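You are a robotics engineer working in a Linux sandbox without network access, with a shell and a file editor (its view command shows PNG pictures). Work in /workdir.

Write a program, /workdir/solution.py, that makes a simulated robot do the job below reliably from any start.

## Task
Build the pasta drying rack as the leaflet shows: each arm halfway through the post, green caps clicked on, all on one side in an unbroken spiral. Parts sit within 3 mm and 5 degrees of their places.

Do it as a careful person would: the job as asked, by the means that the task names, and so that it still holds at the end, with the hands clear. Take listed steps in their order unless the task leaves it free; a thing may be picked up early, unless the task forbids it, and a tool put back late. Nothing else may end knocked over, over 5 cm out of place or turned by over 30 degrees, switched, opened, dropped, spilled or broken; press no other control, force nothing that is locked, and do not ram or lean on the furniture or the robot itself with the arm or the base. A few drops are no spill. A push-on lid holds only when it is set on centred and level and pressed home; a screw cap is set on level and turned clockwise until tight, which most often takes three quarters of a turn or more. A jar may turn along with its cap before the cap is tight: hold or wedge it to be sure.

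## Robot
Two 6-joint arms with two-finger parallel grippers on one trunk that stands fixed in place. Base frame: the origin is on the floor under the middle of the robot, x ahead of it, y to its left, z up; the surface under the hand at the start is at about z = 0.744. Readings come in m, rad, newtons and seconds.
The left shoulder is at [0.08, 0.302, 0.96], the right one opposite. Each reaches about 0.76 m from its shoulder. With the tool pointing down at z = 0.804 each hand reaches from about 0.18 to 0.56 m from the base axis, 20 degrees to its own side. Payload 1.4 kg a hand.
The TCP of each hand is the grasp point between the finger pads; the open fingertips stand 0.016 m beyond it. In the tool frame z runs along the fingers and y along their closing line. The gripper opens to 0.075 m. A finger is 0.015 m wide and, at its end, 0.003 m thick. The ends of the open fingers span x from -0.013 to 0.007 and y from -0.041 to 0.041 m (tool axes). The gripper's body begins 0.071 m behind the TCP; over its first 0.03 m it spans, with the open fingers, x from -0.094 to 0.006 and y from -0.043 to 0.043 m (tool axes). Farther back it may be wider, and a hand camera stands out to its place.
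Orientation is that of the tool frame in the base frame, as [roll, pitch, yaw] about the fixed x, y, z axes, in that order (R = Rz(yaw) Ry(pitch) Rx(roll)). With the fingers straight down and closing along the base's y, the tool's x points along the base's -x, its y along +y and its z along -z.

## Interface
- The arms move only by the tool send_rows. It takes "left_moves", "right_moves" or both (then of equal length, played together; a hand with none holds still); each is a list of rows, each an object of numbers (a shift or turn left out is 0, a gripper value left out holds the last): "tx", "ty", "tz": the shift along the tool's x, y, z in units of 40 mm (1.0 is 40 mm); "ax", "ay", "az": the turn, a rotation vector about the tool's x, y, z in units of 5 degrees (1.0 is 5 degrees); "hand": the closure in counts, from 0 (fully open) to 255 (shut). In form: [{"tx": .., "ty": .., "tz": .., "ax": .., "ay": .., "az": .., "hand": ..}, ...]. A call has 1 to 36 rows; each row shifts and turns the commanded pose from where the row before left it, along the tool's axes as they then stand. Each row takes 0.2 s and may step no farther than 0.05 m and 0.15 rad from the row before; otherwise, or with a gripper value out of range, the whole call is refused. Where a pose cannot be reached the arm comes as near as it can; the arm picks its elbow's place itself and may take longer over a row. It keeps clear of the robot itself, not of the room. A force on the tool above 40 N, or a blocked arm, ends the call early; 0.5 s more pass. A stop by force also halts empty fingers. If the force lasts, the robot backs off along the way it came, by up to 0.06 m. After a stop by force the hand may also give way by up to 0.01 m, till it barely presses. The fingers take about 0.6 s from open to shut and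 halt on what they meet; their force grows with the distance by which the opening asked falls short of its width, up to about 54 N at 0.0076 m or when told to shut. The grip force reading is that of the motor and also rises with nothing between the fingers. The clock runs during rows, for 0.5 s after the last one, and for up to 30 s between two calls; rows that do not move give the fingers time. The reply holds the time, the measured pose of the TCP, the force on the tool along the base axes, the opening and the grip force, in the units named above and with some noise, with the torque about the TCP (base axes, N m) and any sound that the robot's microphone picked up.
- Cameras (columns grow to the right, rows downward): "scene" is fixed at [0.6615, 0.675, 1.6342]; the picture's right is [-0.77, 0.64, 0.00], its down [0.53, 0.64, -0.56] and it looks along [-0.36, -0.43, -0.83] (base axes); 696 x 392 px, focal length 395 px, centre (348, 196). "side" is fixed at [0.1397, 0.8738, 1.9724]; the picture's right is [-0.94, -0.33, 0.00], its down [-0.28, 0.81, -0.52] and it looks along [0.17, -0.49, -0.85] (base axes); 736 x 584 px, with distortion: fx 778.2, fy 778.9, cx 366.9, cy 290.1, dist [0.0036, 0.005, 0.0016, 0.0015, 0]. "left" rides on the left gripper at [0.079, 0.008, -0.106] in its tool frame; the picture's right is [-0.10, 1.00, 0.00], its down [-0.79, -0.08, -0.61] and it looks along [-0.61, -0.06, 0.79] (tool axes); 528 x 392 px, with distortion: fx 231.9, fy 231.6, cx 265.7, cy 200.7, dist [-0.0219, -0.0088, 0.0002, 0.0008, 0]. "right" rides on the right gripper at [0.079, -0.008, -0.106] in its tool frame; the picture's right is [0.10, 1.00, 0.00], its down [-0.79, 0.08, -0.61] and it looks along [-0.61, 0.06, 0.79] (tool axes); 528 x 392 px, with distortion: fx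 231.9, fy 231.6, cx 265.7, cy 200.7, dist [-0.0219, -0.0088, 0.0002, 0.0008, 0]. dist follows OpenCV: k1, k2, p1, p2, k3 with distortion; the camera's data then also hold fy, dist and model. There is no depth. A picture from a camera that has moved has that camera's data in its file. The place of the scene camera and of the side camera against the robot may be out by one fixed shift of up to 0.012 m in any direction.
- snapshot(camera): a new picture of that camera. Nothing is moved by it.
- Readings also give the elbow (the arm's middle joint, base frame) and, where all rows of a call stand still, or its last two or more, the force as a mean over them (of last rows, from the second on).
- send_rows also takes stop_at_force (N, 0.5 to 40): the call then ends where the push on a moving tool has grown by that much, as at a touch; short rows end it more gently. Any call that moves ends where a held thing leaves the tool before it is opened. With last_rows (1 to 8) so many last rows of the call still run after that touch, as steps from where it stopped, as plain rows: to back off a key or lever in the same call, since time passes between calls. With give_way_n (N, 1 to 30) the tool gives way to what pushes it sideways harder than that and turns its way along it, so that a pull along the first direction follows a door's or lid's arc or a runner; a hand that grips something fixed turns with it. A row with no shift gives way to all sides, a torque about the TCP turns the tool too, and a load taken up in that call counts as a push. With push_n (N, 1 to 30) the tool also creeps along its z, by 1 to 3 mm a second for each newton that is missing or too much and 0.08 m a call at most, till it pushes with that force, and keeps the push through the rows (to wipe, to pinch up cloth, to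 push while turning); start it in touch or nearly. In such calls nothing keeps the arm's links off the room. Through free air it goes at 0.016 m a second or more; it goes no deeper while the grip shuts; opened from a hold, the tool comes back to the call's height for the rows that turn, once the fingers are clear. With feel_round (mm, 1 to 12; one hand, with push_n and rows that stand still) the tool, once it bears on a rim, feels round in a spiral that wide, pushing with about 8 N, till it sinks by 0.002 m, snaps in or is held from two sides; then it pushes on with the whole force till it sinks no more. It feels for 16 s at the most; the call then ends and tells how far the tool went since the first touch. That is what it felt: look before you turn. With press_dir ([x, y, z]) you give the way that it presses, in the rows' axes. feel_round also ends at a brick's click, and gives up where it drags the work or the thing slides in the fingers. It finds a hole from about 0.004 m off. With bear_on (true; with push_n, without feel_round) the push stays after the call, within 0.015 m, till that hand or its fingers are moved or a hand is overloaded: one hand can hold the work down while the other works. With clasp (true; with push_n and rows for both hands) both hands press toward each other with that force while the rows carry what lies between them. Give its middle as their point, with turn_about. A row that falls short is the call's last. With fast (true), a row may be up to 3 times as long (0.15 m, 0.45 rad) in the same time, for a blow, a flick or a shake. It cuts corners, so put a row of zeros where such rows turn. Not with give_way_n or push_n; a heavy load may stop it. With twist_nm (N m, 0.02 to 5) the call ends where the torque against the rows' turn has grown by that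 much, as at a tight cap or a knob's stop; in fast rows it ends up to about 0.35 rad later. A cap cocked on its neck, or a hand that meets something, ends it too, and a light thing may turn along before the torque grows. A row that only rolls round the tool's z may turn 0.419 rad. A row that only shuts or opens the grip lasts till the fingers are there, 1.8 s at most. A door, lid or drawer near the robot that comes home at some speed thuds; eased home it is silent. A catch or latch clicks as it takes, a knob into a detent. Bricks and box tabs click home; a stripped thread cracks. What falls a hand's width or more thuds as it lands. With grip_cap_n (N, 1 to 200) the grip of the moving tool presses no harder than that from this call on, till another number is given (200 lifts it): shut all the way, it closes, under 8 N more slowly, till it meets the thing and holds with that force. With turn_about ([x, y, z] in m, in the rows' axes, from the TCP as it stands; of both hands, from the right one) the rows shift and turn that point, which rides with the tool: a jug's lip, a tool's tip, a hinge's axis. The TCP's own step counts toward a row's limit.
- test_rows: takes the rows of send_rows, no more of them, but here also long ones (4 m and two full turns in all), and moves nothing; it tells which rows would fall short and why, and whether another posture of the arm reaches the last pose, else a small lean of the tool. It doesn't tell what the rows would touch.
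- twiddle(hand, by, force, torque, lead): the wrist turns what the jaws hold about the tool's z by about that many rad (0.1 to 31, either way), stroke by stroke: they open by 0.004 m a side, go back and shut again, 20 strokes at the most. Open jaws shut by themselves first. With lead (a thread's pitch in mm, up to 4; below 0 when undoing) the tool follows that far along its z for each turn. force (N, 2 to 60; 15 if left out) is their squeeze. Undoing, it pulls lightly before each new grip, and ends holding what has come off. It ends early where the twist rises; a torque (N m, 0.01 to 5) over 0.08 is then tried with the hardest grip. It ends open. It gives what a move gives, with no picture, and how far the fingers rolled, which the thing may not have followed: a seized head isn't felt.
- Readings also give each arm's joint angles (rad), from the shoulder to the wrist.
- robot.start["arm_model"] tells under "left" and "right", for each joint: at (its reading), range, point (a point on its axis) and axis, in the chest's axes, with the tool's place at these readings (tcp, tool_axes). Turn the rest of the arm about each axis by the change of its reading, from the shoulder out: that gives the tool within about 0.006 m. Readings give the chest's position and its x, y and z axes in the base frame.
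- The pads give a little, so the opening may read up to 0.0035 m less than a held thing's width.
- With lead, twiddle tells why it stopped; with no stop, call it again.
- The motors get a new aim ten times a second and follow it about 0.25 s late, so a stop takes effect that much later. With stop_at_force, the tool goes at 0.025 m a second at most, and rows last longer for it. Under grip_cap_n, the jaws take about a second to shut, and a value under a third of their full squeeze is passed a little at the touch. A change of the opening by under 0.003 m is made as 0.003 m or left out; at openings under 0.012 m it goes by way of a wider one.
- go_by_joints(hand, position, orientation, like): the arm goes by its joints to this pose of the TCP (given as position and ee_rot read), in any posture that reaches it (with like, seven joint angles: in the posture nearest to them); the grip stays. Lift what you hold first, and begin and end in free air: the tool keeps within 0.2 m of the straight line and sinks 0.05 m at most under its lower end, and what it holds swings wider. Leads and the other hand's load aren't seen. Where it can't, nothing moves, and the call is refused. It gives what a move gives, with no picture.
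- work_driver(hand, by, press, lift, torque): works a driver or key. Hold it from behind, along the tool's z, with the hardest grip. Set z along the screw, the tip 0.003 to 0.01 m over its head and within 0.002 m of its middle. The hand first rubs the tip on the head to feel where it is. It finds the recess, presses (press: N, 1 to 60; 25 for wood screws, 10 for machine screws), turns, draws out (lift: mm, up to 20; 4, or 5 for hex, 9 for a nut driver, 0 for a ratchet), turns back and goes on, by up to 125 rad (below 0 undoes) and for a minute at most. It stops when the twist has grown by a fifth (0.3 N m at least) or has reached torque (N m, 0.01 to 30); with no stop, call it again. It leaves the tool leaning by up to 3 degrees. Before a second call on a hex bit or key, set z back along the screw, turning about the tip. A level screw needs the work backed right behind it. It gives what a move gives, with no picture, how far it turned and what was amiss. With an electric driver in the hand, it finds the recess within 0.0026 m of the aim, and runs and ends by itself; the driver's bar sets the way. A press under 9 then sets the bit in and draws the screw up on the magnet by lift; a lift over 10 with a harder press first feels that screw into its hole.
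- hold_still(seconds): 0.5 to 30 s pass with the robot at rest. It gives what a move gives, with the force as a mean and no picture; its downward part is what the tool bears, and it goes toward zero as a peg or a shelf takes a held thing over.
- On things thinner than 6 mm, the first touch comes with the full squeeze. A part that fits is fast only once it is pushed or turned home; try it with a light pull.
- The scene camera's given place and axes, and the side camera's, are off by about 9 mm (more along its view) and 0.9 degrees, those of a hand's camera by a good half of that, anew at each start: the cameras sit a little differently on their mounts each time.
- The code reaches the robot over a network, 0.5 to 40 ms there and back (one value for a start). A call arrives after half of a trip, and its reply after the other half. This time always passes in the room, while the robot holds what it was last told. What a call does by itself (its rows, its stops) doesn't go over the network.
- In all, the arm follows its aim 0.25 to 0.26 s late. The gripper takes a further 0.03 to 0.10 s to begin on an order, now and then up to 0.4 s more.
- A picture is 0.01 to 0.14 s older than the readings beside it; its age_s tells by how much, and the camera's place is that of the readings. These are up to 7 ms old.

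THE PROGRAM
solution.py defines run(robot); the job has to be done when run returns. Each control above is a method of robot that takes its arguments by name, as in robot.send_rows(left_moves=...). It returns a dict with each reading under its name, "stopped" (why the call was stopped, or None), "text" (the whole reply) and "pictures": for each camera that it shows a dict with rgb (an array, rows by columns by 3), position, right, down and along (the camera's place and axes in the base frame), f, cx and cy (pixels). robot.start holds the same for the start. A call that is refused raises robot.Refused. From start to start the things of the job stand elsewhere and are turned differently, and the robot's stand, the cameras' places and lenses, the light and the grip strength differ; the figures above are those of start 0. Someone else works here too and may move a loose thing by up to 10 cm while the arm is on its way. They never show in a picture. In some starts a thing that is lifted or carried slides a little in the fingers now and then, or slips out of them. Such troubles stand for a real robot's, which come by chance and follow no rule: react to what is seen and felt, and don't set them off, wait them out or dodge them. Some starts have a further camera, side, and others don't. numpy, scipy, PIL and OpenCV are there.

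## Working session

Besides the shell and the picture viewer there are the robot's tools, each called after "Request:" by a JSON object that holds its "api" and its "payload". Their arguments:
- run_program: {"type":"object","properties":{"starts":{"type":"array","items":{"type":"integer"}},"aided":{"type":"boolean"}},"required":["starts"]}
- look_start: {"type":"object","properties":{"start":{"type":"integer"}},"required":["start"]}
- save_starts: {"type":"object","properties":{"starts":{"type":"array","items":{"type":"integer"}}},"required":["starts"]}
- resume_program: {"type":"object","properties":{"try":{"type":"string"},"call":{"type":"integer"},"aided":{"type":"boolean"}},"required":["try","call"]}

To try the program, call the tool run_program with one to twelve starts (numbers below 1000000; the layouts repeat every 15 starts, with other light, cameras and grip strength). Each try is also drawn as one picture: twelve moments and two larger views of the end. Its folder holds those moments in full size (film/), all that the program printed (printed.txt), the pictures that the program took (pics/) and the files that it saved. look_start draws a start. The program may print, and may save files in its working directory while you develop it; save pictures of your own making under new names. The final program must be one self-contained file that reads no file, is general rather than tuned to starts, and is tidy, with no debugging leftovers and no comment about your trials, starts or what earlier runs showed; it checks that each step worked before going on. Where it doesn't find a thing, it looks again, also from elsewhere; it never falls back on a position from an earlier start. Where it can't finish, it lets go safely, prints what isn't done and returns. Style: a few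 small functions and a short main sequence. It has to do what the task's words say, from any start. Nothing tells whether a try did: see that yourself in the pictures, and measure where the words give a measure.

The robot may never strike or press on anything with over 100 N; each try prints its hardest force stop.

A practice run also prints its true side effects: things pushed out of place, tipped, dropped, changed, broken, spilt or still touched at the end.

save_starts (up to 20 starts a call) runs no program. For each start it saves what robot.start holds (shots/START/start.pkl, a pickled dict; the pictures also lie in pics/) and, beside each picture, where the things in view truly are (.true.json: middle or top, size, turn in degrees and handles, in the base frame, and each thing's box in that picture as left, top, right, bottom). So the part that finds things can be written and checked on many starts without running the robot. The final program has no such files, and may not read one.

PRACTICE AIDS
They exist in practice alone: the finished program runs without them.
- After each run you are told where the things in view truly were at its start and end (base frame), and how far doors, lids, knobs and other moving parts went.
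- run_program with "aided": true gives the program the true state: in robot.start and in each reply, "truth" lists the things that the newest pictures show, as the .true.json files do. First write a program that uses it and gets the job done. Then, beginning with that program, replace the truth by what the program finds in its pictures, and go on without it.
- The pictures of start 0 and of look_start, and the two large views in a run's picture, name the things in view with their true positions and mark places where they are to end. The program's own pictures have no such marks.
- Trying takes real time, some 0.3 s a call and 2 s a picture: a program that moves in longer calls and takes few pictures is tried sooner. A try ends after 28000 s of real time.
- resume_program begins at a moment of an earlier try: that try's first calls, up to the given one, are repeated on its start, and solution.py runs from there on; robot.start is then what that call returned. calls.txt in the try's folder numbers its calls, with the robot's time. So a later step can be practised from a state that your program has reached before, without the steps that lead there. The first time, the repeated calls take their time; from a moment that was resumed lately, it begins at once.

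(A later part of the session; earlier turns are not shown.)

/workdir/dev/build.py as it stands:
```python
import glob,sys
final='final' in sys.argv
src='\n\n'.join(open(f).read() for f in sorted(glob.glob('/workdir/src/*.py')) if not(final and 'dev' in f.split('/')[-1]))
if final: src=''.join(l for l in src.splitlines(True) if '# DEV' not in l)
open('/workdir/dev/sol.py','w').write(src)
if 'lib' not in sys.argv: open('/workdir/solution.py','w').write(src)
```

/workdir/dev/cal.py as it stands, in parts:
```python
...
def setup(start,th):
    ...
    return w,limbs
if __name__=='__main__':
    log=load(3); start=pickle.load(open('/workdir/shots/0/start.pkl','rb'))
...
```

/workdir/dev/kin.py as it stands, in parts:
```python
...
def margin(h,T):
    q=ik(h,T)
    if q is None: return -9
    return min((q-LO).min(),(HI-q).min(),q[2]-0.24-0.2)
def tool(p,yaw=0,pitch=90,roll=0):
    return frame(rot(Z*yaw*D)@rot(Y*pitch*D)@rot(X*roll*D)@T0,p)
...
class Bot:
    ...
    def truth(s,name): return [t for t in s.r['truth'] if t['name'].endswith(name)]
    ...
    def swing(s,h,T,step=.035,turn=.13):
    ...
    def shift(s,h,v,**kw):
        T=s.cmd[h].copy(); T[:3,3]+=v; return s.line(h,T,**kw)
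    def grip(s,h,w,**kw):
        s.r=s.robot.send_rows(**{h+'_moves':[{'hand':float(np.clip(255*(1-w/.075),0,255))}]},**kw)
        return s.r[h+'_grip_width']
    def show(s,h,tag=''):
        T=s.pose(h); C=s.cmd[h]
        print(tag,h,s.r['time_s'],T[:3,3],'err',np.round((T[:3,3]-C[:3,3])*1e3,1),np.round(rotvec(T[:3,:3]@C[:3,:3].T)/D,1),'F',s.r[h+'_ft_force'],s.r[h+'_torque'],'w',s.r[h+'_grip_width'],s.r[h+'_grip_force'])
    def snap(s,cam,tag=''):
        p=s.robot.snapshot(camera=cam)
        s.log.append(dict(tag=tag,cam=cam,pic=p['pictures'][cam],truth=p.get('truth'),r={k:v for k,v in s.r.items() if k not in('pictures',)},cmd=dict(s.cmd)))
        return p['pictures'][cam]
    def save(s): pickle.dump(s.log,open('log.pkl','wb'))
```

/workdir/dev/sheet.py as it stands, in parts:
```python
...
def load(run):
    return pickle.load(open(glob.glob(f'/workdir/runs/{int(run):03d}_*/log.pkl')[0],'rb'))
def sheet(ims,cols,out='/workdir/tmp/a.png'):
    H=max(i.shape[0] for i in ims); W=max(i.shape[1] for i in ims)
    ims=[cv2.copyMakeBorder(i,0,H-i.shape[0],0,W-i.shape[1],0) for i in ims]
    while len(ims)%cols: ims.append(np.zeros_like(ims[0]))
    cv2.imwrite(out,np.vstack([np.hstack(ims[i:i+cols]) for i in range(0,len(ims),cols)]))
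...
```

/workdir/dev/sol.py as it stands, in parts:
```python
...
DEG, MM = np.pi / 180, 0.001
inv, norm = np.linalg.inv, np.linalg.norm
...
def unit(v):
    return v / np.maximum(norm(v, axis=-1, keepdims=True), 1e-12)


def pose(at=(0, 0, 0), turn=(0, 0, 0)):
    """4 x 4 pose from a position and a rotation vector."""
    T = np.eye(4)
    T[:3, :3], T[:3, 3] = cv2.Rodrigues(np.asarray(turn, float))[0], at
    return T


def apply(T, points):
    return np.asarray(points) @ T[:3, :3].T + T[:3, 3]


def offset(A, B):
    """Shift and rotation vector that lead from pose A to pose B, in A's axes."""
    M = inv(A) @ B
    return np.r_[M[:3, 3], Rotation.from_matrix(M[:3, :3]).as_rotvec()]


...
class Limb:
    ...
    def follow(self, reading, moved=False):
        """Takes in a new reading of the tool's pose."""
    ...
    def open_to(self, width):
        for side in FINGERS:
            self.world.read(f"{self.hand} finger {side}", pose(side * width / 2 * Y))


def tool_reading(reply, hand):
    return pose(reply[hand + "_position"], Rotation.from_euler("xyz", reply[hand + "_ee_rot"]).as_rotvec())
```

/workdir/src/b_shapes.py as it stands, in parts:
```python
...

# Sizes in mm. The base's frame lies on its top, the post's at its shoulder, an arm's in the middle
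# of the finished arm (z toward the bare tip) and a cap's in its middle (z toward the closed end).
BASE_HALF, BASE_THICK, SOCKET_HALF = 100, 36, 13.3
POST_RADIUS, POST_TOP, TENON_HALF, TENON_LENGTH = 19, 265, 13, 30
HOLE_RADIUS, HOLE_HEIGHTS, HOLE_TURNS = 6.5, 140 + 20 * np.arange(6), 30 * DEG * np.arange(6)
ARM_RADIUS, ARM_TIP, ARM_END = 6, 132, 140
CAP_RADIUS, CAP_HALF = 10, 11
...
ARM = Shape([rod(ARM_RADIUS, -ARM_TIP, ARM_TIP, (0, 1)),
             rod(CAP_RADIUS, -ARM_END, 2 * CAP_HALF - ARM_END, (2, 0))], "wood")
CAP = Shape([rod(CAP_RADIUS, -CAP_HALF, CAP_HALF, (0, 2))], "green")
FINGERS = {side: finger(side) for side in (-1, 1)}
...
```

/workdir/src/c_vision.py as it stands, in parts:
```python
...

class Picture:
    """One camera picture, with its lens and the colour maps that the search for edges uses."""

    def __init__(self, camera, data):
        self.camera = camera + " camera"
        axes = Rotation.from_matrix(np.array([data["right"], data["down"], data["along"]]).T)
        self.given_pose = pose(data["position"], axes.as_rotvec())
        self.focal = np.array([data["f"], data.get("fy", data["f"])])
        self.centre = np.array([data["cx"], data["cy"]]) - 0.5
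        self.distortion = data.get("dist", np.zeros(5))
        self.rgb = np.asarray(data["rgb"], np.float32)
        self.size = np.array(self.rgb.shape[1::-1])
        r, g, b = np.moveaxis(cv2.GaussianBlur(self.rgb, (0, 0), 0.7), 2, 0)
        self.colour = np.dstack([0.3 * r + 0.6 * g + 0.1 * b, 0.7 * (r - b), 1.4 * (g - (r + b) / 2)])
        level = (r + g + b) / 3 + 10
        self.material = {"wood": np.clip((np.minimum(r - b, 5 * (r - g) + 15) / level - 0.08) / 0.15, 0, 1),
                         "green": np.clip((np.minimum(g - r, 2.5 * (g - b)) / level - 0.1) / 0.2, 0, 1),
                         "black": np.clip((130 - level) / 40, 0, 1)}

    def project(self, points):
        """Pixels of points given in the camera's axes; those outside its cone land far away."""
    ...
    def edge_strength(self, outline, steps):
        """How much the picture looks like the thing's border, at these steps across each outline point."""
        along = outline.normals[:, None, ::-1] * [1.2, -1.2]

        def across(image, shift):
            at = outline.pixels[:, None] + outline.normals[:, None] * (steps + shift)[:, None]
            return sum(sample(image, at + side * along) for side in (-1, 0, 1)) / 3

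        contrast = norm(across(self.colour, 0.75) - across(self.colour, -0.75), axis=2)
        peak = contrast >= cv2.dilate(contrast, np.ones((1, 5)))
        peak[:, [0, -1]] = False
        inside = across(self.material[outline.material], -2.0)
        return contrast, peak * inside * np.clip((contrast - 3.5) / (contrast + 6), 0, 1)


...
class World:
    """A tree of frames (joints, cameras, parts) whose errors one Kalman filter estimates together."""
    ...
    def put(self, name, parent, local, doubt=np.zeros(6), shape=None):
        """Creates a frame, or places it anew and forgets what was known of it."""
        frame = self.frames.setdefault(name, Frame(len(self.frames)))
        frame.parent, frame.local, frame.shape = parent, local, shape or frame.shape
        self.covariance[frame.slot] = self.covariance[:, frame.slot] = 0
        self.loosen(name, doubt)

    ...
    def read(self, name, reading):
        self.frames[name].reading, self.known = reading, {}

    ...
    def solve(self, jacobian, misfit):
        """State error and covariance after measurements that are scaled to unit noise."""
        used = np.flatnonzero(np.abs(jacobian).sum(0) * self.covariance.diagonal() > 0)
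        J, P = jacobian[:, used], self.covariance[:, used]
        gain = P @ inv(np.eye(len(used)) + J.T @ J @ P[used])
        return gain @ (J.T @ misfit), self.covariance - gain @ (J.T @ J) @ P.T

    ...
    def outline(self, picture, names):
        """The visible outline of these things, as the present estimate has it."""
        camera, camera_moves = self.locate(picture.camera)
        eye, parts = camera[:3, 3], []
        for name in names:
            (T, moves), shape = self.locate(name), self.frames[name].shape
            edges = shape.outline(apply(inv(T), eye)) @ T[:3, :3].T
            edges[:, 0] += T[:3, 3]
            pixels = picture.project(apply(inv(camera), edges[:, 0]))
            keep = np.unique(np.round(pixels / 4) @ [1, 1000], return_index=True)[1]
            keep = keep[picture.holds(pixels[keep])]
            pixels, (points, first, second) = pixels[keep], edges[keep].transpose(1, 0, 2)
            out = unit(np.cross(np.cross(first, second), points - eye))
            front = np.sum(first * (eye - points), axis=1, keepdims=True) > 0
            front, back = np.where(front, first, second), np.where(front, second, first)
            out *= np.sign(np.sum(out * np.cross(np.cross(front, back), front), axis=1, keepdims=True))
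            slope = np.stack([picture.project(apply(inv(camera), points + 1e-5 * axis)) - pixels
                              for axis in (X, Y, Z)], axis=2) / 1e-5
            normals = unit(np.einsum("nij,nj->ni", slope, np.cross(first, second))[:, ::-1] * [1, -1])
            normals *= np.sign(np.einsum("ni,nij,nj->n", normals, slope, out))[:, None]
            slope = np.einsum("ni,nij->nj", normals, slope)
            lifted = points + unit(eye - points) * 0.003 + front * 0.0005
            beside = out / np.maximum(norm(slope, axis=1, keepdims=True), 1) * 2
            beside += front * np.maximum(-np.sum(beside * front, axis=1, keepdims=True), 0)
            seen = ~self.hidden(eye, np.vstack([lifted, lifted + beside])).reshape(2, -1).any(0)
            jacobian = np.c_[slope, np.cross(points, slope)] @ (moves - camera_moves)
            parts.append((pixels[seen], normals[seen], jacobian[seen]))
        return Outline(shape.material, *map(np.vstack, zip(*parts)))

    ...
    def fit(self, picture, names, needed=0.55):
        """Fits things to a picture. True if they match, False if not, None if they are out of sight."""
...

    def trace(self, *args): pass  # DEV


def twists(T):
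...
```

View /workdir/tmp/a.png

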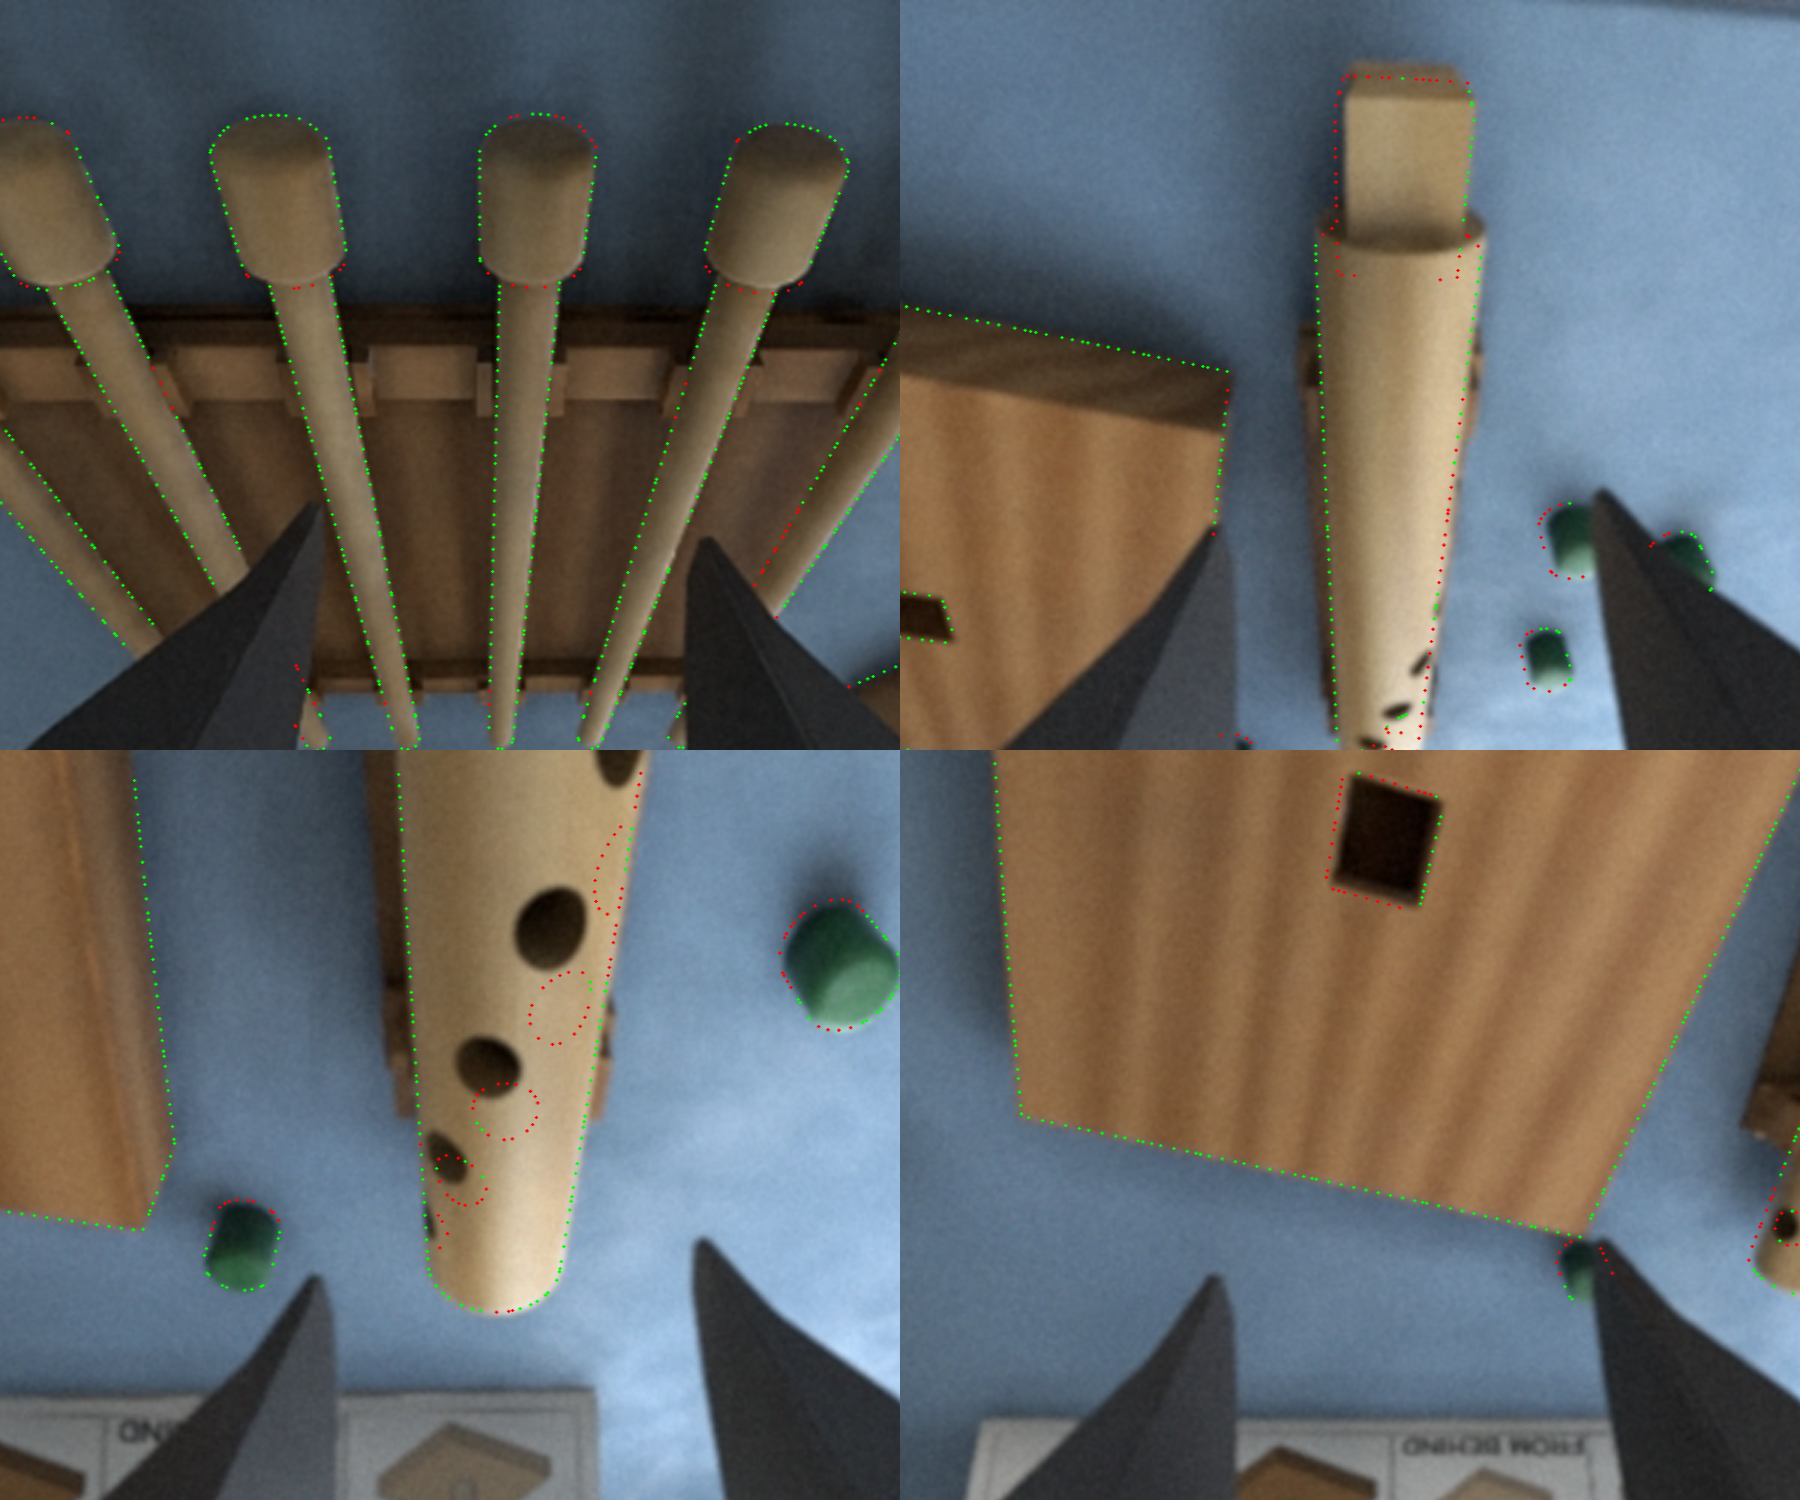

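```bash
cd /workdir && python3 - <<'EOF'
import re
s=open('src/c_vision.py').read()
s=s.replace('''        self.colour = np.dstack([0.3 * r + 0.6 * g + 0.1 * b, 0.7 * (r - b), 1.4 * (g - (r + b) / 2)])
''','''        self.light = cv2.GaussianBlur((self.rgb / 255) ** GAMMA, (0, 0), 0.7)
''')
s=s.replace('''        contrast = norm(across(self.colour, 0.75) - across(self.colour, -0.75), axis=2)
        peak = contrast >= cv2.dilate(contrast, np.ones((1, 5)))
''','''        outer, inner = across(self.light, 0.75), across(self.light, -0.75)
        slope = norm((outer - inner) @ OPPONENT, axis=2)
        contrast = 255 * norm((outer ** (1 / GAMMA) - inner ** (1 / GAMMA)) @ OPPONENT, axis=2)
        peak = slope >= cv2.dilate(slope, np.ones((1, 5)))
''').replace("return contrast, peak *","return slope, peak *")
s=s.replace('''class Picture:''','''GAMMA = 2.2
OPPONENT = np.array([[0.3, 0.6, 0.1], [0.7, 0, -0.7], [-0.7, 1.4, -0.7]]).T


class Picture:''')
open('src/c_vision.py','w').write(s)
s=open('dev/cal.py').read()
s=s[:s.index("if __name__")]+'''
def sequence(log,start,idx,th,groups=(['base'],[f'arm {k}' for k in range(6)],['post'],[f'cap {k}' for k in range(6)]),need=.55,w=None):
    w,limbs=w or setup(start,th); pics={}
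    for i in idx:
        e=log[i]
        for h in HANDS: limbs[h].follow(tool_reading(e['r'],h),True); limbs[h].open_to(e['r'][h+'_grip_width'])
        p=pics[i]=Picture(e['cam'],e['pic']); p.i=i
        if e['cam'] in HANDS: limbs[e['cam']].follow(p.given_pose@inv(limbs[e['cam']].mount))
        for g in groups: w.fit(p,g,need)
        p.T=w[p.camera]; p.poses={k:w[k] for k in w.frames}
    return w,limbs,pics
'''
open('dev/cal.py','w').write(s)
EOF
python3 dev/build.py lib; cat > dev/t1.py <<'EOF'
from cal import *
import sol
log=load(3); start=pickle.load(open('/workdir/shots/0/start.pkl','rb'))
R=[]
World.trace=lambda s,p,n,o,m:R.append((p.i,n[0],m))
idx=[26,*range(14),23,24,25,29,31]
init=Picture.__init__
for g,dc,df in((1,0,1),(1.6,0,1),(2.8,0,1),(2.2,.5,1),(2.2,0,1.005),(2.2,0,.995),(2.2,0,1)):
    def i2(s,*a): init(s,*a); s.centre=s.centre+dc; s.focal=s.focal*df
    Picture.__init__=i2
    sol.GAMMA=g; R.clear(); w,l,pics=sequence(log,start,idx,log[26]['truth'])
    print(g,dc,df,[(n,np.sqrt(np.mean(np.minimum(np.hstack([m for i,k,m in R if k==n])**2,1))).round(3).item(),np.std([m[abs(m)<1.5].mean() for i,k,m in R if k==n]).round(2).item()) for n in('base','arm 0','post','cap 0')])
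ims=[]
def rect(p,name,P):
    u=p.project(apply(inv(p.T)@p.poses[name],P.reshape(-1,3)*MM)).reshape(*P.shape[:2],2)
    return np.ascontiguousarray(cv2.remap(p.rgb,u.astype(np.float32),None,cv2.INTER_CUBIC).clip(0,255).astype(np.uint8)[...,::-1])
for i in(7,8,9,12,13,26):
    th,z=np.meshgrid(np.arange(-170,-10,.5)*DEG,np.arange(100,270,.2)); im=rect(pics[i],'post',np.dstack([19*np.cos(th),19*np.sin(th),z]))
    g=(im[...,2]/255)**2.2; g=g/np.percentile(g,75,axis=0); n,lab,st,c=cv2.connectedComponentsWithStats((g<.53).astype(np.uint8))
    print(i,[(round(-170+c[k,0]*.5,1).item(),round(100+c[k,1]*.2,1).item(),round(st[k,3]*.2,1).item(),round(38*np.sin(st[k,2]*.25*DEG),1).item()) for k in range(1,n) if 2500<st[k,4]<7000 and st[k,3]<90])
for i in(8,9):
    x,y=np.meshgrid(*[np.arange(-20,20,.1)]*2); ims.append(rect(pics[i],'base',np.dstack([x,y,0*x])))
x,z=np.meshgrid(np.arange(-25,25,.1),np.arange(-45,10,.1)); ims.append(rect(pics[5],'post',np.dstack([x,0*x-12,z])))
for im in ims: im[::50,::3]=255; im[::3,::50]=255
sheet(ims,3)
EOF
cd dev && python3 t1.py
```

```text
1 0 1 [('base', 0.509, 0.4), ('arm 0', 0.536, 0.3), ('post', 0.691, 0.35), ('cap 0', 0.791, 0.15)]
1.6 0 1 [('base', 0.495, 0.38), ('arm 0', 0.596, 0.31), ('post', 0.686, 0.23), ('cap 0', 0.737, 0.1)]
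2.8 0 1 [('base', 0.617, 0.35), ('arm 0', 0.886, 0.34), ('post', 0.739, nan), ('cap 0', 0.751, nan)]
2.2 0.5 1 [('base', 0.548, 0.41), ('arm 0', 0.629, 0.27), ('post', 0.67, 0.18), ('cap 0', 0.707, 0.14)]
2.2 0 1.005 [('base', 0.603, 0.34), ('arm 0', 0.894, 0.37), ('post', 0.736, nan), ('cap 0', 0.745, nan)]
2.2 0 0.995 [('base', 0.531, 0.39), ('arm 0', 0.637, 0.28), ('post', 0.689, 0.3), ('cap 0', 0.712, 0.13)]
2.2 0 1 [('base', 0.55, 0.42), ('arm 0', 0.633, 0.28), ('post', 0.693, 0.25), ('cap 0', 0.714, 0.18)]
7 [(-115.6, 164.8, 14.4, 14.5), (-84.5, 189.1, 13.8, 13.6), (-55.1, 213.5, 13.0, 12.4), (-115.2, 267.3, 6.2, 25.4)]
8 [(-144.1, 106.7, 14.0, 9.8), (-144.5, 143.6, 12.0, 16.8), (-80.3, 190.9, 13.0, 13.2), (-50.4, 215.1, 13.0, 13.5), (-23.4, 239.3, 14.0, 9.8)]
9 [(-90.3, 191.1, 13.4, 16.2), (-158.4, 198.8, 15.4, 9.5), (-56.8, 215.0, 13.2, 13.5), (-27.3, 238.8, 14.0, 11.7)]
12 [(-139.6, 142.7, 13.0, 12.8), (-109.2, 166.8, 12.8, 12.8), (-79.1, 191.5, 12.6, 12.5)]
13 [(-140.2, 142.1, 13.0, 12.8), (-110.3, 166.3, 12.6, 12.7)]
26 [(-159.1, 118.1, 13.0, 8.5), (-134.2, 142.1, 13.6, 13.2), (-104.9, 166.2, 13.0, 13.2), (-74.9, 190.6, 13.0, 13.2), (-37.6, 216.0, 14.0, 17.1), (-116.1, 266.9, 6.8, 31.6)]/workdir/dev/t1.py:12: RuntimeWarning: Mean of empty slice.
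  print(g,dc,df,[(n,np.sqrt(np.mean(np.minimum(np.hstack([m for i,k,m in R if k==n])**2,1))).round(3).item(),np.std([m[abs(m)<1.5].mean() for i,k,m in R if k==n]).round(2).item()) for n in('base','arm 0','post','cap 0')])
numpy/_core/_methods.py:144: RuntimeWarning: invalid value encountered in scalar divide
  ret = ret.dtype.type(ret / rcount)
```

View /workdir/tmp/a.png

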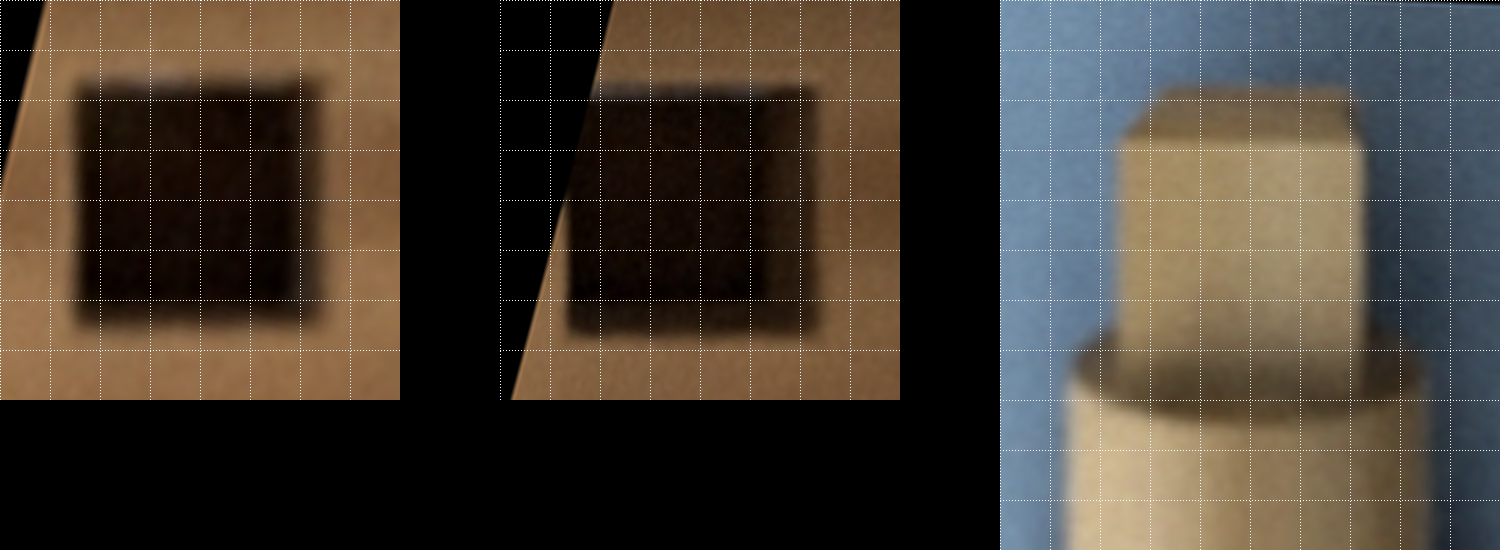

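```bash
cd /workdir && python3 - <<'EOF'
s=open('src/b_shapes.py').read()
s=s.replace("100, 36, 13.3","100, 36, 12.5").replace("19, 265, 13, 30","19, 265, 12, 30").replace("6.5, 140 + 20 * np.arange(6), 30 * DEG * np.arange(6)","6.5, 118 + 24 * np.arange(6), np.arange(15, 180, 30) * DEG")
s=s.replace("2 * CAP_HALF - ARM_END, (2, 0))","2 * CAP_HALF - ARM_END, (2, 1))").replace("CAP_HALF, (0, 2))","CAP_HALF, (1, 2))")
open('src/b_shapes.py','w').write(s)
s=open('src/c_vision.py').read()
s=s.replace('''            parts.append((pixels[seen]''','''            self.dev(picture, name, T, eye, points, out, slope, normals, pixels, jacobian, seen)  # DEV
            parts.append((pixels[seen]''').replace('''    def trace(self, *args): pass  # DEV
''','''    def trace(self, *args): pass  # DEV
    def dev(self, *args): pass  # DEV
''').replace("GAMMA = 2.2","GAMMA = 1.0")
s=s.replace("lifted = points + unit(eye - points) * 0.003 + front * 0.0005","lifted = points + (unit(eye - points) + front) * 0.0003")
open('src/c_vision.py','w').write(s)
EOF
python3 dev/build.py lib; cat > dev/t2.py <<'EOF'
from cal import *
import sol,collections
R=[]; cur=[]
LENS=True
def lens(w,p):
    n=p.camera+' lens'
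    if n not in w.frames: w.put(n,None,pose(),np.array([.01,.003,.01,.01,.01,0])*LENS)
    f=w.frames[n]; return f,offset(pose(),f.local)+w.error[f.slot]
out0=World.outline
def outline(w,p,names):
    if not hasattr(p,'f0'): p.f0,p.c0,p.d0=p.focal,p.centre,p.distortion
    f,v=lens(w,p); p.focal=p.f0*(1+v[0])*[1,1+v[1]]; p.centre=p.c0+v[2:4]*p.f0; p.distortion=p.d0+[v[4],0,0,0,0]
    cur.clear(); return out0(w,p,names)
def dev(w,p,name,T,eye,pts,out,slope,nr,px,J,seen):
    f,v=lens(w,p); d=px-p.centre; r=(nr*d).sum(1)
    J[:,f.slot]=np.c_[r,nr[:,1]*d[:,1],nr*p.f0,r*((d/p.f0)**2).sum(1),0*r]
    cur.append(np.c_[apply(inv(T),pts)/MM,out@T[:3,:3],norm(slope,axis=1)*MM][seen])
World.outline=outline; World.dev=dev
World.trace=lambda s,p,n,o,m:R.append((p.i,n[0].split()[0],m,np.vstack(cur),p.camera))
def report():
    G=collections.defaultdict(list)
    for i,k,m,d,cam in R:
        for mm,(x,y,z,ox,oy,oz,s) in zip(m,d):
            if abs(mm)>1.8: continue
            r=np.hypot(x,y)
            if k=='base': c='socket' if r<20 else 'top' if z>-.1 else 'bottom' if z<-35.9 else 'vert'
            if k=='post': c=('tenonend' if z<.1-TENON_LENGTH else 'tenonside') if z<-.1 else 'shoulder' if z<1.1 else 'top' if z>POST_TOP-3 else 'side' if abs(oz)<.001 else 'hole'
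            if k=='arm': c='tip' if z>ARM_TIP-2 and oz>.1 else 'shaft' if r<7 else 'head' if abs(oz)<.01 else 'headend' if oz<0 else 'headin'
            if k=='cap': c='side' if abs(oz)<.01 else 'top' if oz>0 else 'bottom'
            if c in('top','tip','headend','headin','bottom') and k!='base': c+='_ax' if abs(oz)>.85 else '_diag'
            G[k,c].append((mm/s,s))
            if c=='hole':
                j=int(round((z-HOLE_HEIGHTS[0])/24)); dz=(z-HOLE_HEIGHTS[j])/HOLE_RADIUS
                if abs(dz)>.7: G[k,f'holez{j}'].append((-mm/s/dz,s))
                else: G[k,f'holeturn'].append((mm/s*np.sign(x*oy-y*ox),s))
    print('; '.join(f'{k[0]}.{k[1]} {np.average(np.array(v)[:,0],weights=np.array(v)[:,1]**2):.2f}({len(v)})' for k,v in sorted(G.items())))
def rms(): return [(n,np.sqrt(np.mean(np.minimum(np.hstack([r[2] for r in R if r[1]==n])**2,1))).round(3).item()) for n in('base','arm','post','cap')]
if __name__=='__main__':
    log=load(3); start=pickle.load(open('/workdir/shots/0/start.pkl','rb'))
    idx=[26,*range(14),23,24,25,29,31]
    for g,LENS in((1,0),(1,1),(1.5,1),(2.2,1)):
        sol.GAMMA=g; R.clear(); w,l,pics=sequence(log,start,idx,log[26]['truth'],need=.3)
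        print(g,rms(),[lens(w,pics[i])[1]*100 for i in(0,5,26)])
        if LENS: report()
EOF
cd dev; python3 t2.py
```

```text
1 [('base', 0.424), ('arm', 0.533), ('post', 0.637), ('cap', 0.743)] [array([0., 0., 0., 0., 0., 0.]), array([0., 0., 0., 0., 0., 0.]), array([0., 0., 0., 0., 0., 0.])]
1 [('base', 0.384), ('arm', 0.519), ('post', 0.633), ('cap', 0.733)] [array([ 0.01, -0.27,  0.04, -0.82, -0.26, -0.  ]), array([ 0.53, -0.11, -0.27, -0.05, -0.09, -0.  ]), array([-0.36, -0.15,  0.07, -1.28,  0.48,  0.  ])]
arm.head -0.00(243); arm.headend_ax -0.12(119); arm.headend_diag -0.25(80); arm.headin_ax -0.24(41); arm.headin_diag -0.23(66); arm.shaft -0.15(3136); arm.tip_ax 0.06(91); arm.tip_diag -0.31(136); base.bottom -0.25(620); base.socket 0.13(191); base.top 0.04(861); base.vert 0.01(73); cap.bottom_ax -0.95(18); cap.bottom_diag -0.57(204); cap.side -0.54(217); cap.top_ax -1.35(17); cap.top_diag -0.58(248); post.hole 0.45(303); post.holeturn -0.03(97); post.holez0 -0.29(24); post.holez1 -0.13(28); post.holez2 -0.13(41); post.holez3 0.14(44); post.holez4 0.43(39); post.holez5 0.40(30); post.shoulder 0.44(27); post.side 0.22(954); post.tenonend 0.04(30); post.tenonside 0.07(62); post.top_ax -1.20(35); post.top_diag -0.57(83)
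1.5 [('base', 0.38), ('arm', 0.574), ('post', 0.575), ('cap', 0.676)] [array([ 0.09, -0.2 , -0.11, -0.71, -0.28, -0.  ]), array([ 0.45, -0.08, -0.38, -0.12, -0.11, -0.  ]), array([-0.27, -0.1 , -0.  , -1.09,  0.3 ,  0.  ])]
arm.head -0.03(239); arm.headend_ax -0.17(123); arm.headend_diag -0.27(80); arm.headin_ax -0.23(39); arm.headin_diag -0.24(64); arm.shaft -0.22(3066); arm.tip_ax 0.02(91); arm.tip_diag -0.32(132); base.bottom -0.30(609); base.socket -0.02(190); base.top -0.05(861); base.vert -0.02(71); cap.bottom_ax -0.70(13); cap.bottom_diag -0.45(180); cap.side -0.35(208); cap.top_ax -0.97(18); cap.top_diag -0.42(250); post.hole 0.31(309); post.holeturn -0.04(96); post.holez0 -0.25(24); post.holez1 -0.23(32); post.holez2 -0.08(40); post.holez3 0.11(46); post.holez4 0.38(39); post.holez5 0.49(32); post.shoulder 0.21(27); post.side 0.12(954); post.tenonend -0.06(30); post.tenonside 0.00(59); post.top_ax -1.22(37); post.top_diag -0.72(84)
2.2 [('base', 0.432), ('arm', 0.626), ('post', 0.542), ('cap', 0.655)] [array([ 0.18, -0.12, -0.29, -0.62, -0.29, -0.  ]), array([ 0.3 , -0.08, -0.44, -0.14, -0.13,  0.  ]), array([-0.21, -0.05,  0.09, -0.93,  0.08,  0.  ])]
arm.head -0.07(236); arm.headend_ax -0.20(111); arm.headend_diag -0.27(73); arm.headin_ax -0.22(39); arm.headin_diag -0.27(64); arm.shaft -0.26(2887); arm.tip_ax -0.00(88); arm.tip_diag -0.31(128); base.bottom -0.38(598); base.socket -0.16(189); base.top -0.15(861); base.vert -0.07(70); cap.bottom_ax -0.42(12); cap.bottom_diag -0.15(143); cap.side -0.11(184); cap.top_ax -0.92(20); cap.top_diag -0.23(256); post.hole 0.12(316); post.holeturn -0.06(95); post.holez0 -0.20(24); post.holez1 -0.12(34); post.holez2 -0.03(42); post.holez3 0.12(46); post.holez4 0.29(43); post.holez5 0.37(32); post.shoulder 0.15(26); post.side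 0.03(947); post.tenonend -0.12(26); post.tenonside -0.04(55); post.top_ax -1.30(38); post.top_diag -0.87(88)
```

```bash
cd /workdir && sed -i 's/19, 265, 12, 30/19, 264, 12, 30/' src/b_shapes.py && python3 dev/build.py lib && cd dev && cat > t3.py <<'EOF'
from cal import *
World.trace=lambda *a:0
log=load(3); start=pickle.load(open('/workdir/shots/0/start.pkl','rb'))
log.append(dict(cam='scene',pic=start['pictures']['scene'],r=start))
w,l,pics=sequence(log,start,[26,36,*range(14),23,24,25,29,31],log[26]['truth'],need=.3)
def ray(p,u):
    K=np.array([[p.focal[0],0,p.centre[0]],[0,p.focal[1],p.centre[1]],[0,0,1]])
    x=cv2.undistortPoints(np.array([[u]],float),K,np.array(p.distortion,float))[0,0]; return p.T[:3,3],p.T[:3,:3]@unit(np.r_[x,1])
def tri(*a):
    A=0;b=0
    for i,u in a: o,d=ray(pics[i],u); M=np.eye(3)-np.outer(d,d); A=A+M; b=b+M@o
    return np.linalg.solve(A,b)*1000
print(tri((26,(57.5,216.2)),(36,(97,343))),tri((26,(197,42.5)),(36,(62,169))),tri((26,(177,331.2)),(11,(370.4,103.5))),tri((26,(284.5,164.2)),(11,(102.6,103.5))))
print('above',tri((26,(254,161.2)),(11,(146,145))))
p=pics[2]; H=inv(p.poses['right'])
for u in((541,60),(465,148),(185,372),(70,541),(1000,101),(1075,195),(1360,467),(1403,535)):
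    o,d=ray(p,(50+u[0]/3.5-.5,150+u[1]/3.5-.5)); o=apply(H,o); d=H[:3,:3]@d; print('outer',(o+d*(.006-o[0])/d[0])*1000)
for u,y in(((551,70),-1),((553,110),-1),((497,500),-1),((370,400),-1),((325,480),-1),((990,108),1),((977,155),1),((987,540),1),((978,635),1),((1220,520),1)):
    o,d=ray(p,(50+u[0]/3.5-.5,150+u[1]/3.5-.5)); o=apply(H,o); d=H[:3,:3]@d; print('inner',(o+d*(.0375*y-o[1])/d[1])*1000)
EOF
python3 t3.py
```

```text
[873.53 309.19 947.47] [ 789.96  -58.15 1005.32] [674.07 371.88 747.93] [637.21 -42.76 752.96]
above [672.79  15.22 809.46]
outer [  6.   -38.33  18.03]
outer [  6.   -43.7   -8.56]
outer [  6.   -60.74 -50.55]
outer [  6.   -60.92 -68.98]
outer [ 6.   41.21 16.64]
outer [ 6.   46.42 -9.02]
outer [  6.    64.07 -54.25]
outer [  6.    64.01 -62.13]
inner [  2.22 -37.5   21.31]
inner [ -5.85 -37.5   20.79]
inner [-41.98 -37.5  -34.81]
inner [ 13.83 -37.5  -58.1 ]
inner [ 15.42 -37.5  -67.16]
inner [ 7.96 37.5  10.78]
inner [-1.17 37.5   9.94]
inner [-37.04  37.5  -40.19]
inner [-49.23  37.5  -48.86]
inner [ 15.63  37.5  -66.86]
```

```bash
cd /workdir && cat > solution.py <<'EOF'
import sys; sys.path.insert(0,'/workdir/dev')
from kin import *
def run(robot):
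    sys.stdout=open('out.txt','w',buffering=1)
    b=Bot(robot); L,R='left','right'; rng=np.random.default_rng(1)
    pickle.dump(dict(robot.start),open('start.pkl','wb'))
    base=np.array(b.truth('base')[0]['centre'])
    try:
        def v(h,T,tag,cams=None):
            b.swing(h,T); b.show(h,tag)
            for c in cams or [h]: b.snap(c,tag)
        for h,sg in((L,1),(R,-1)):
            v(h,tool([.28,.3*sg,1.04],0,85),'A'); b.grip(h,0.015); b.snap(h,'A')
        b.snap('scene'); b.snap('side')
        for h,sg in((L,1),(R,-1)):
            v(h,tool([.45,.3*sg,1.0],0,78),'B')
            b.grip(h,.075)
            v(h,tool([.36,.3*sg,.88],0,85),'C')
            n=0
            while n<5:
                T=tool([0,0,0],rng.uniform(-60,10)*sg,rng.uniform(35,85),rng.uniform(-50,50))
                d=rng.uniform(.2,.32); T[:3,3]=base-T[:3,:3]@(np.array([.079,0,-.106])+d*unit([-.3,0,1]))
                if margin(h,T)<.15 or T[2,3]<.88 or T[0,3]>base[0]+.05 or T[0,3]<.3: continue
                v(h,T,'base'); n+=1
            if h==R and abs(base[0]-.411)<.002:
                b.grip(h,0)
                for c,yw,pt in(([.53,.0,.93],0,55),([.555,.015,.92],0,60),([.54,.02,.89],0,45),([.55,-.09,.89],0,55),([.60,-.09,.87],0,55)):
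                    T=tool([0,0,0],yw,pt); T[:3,3]=c-T[:3,:3]@[.079,-.008,-.106]; v(h,T,'leaf')
                b.shift(h,[-.1,0,.08])
            b.swing(h,tool([.28,.3*sg,1.04],0,85))
    finally:
        b.save()
EOF
```

```text
(no output)
```

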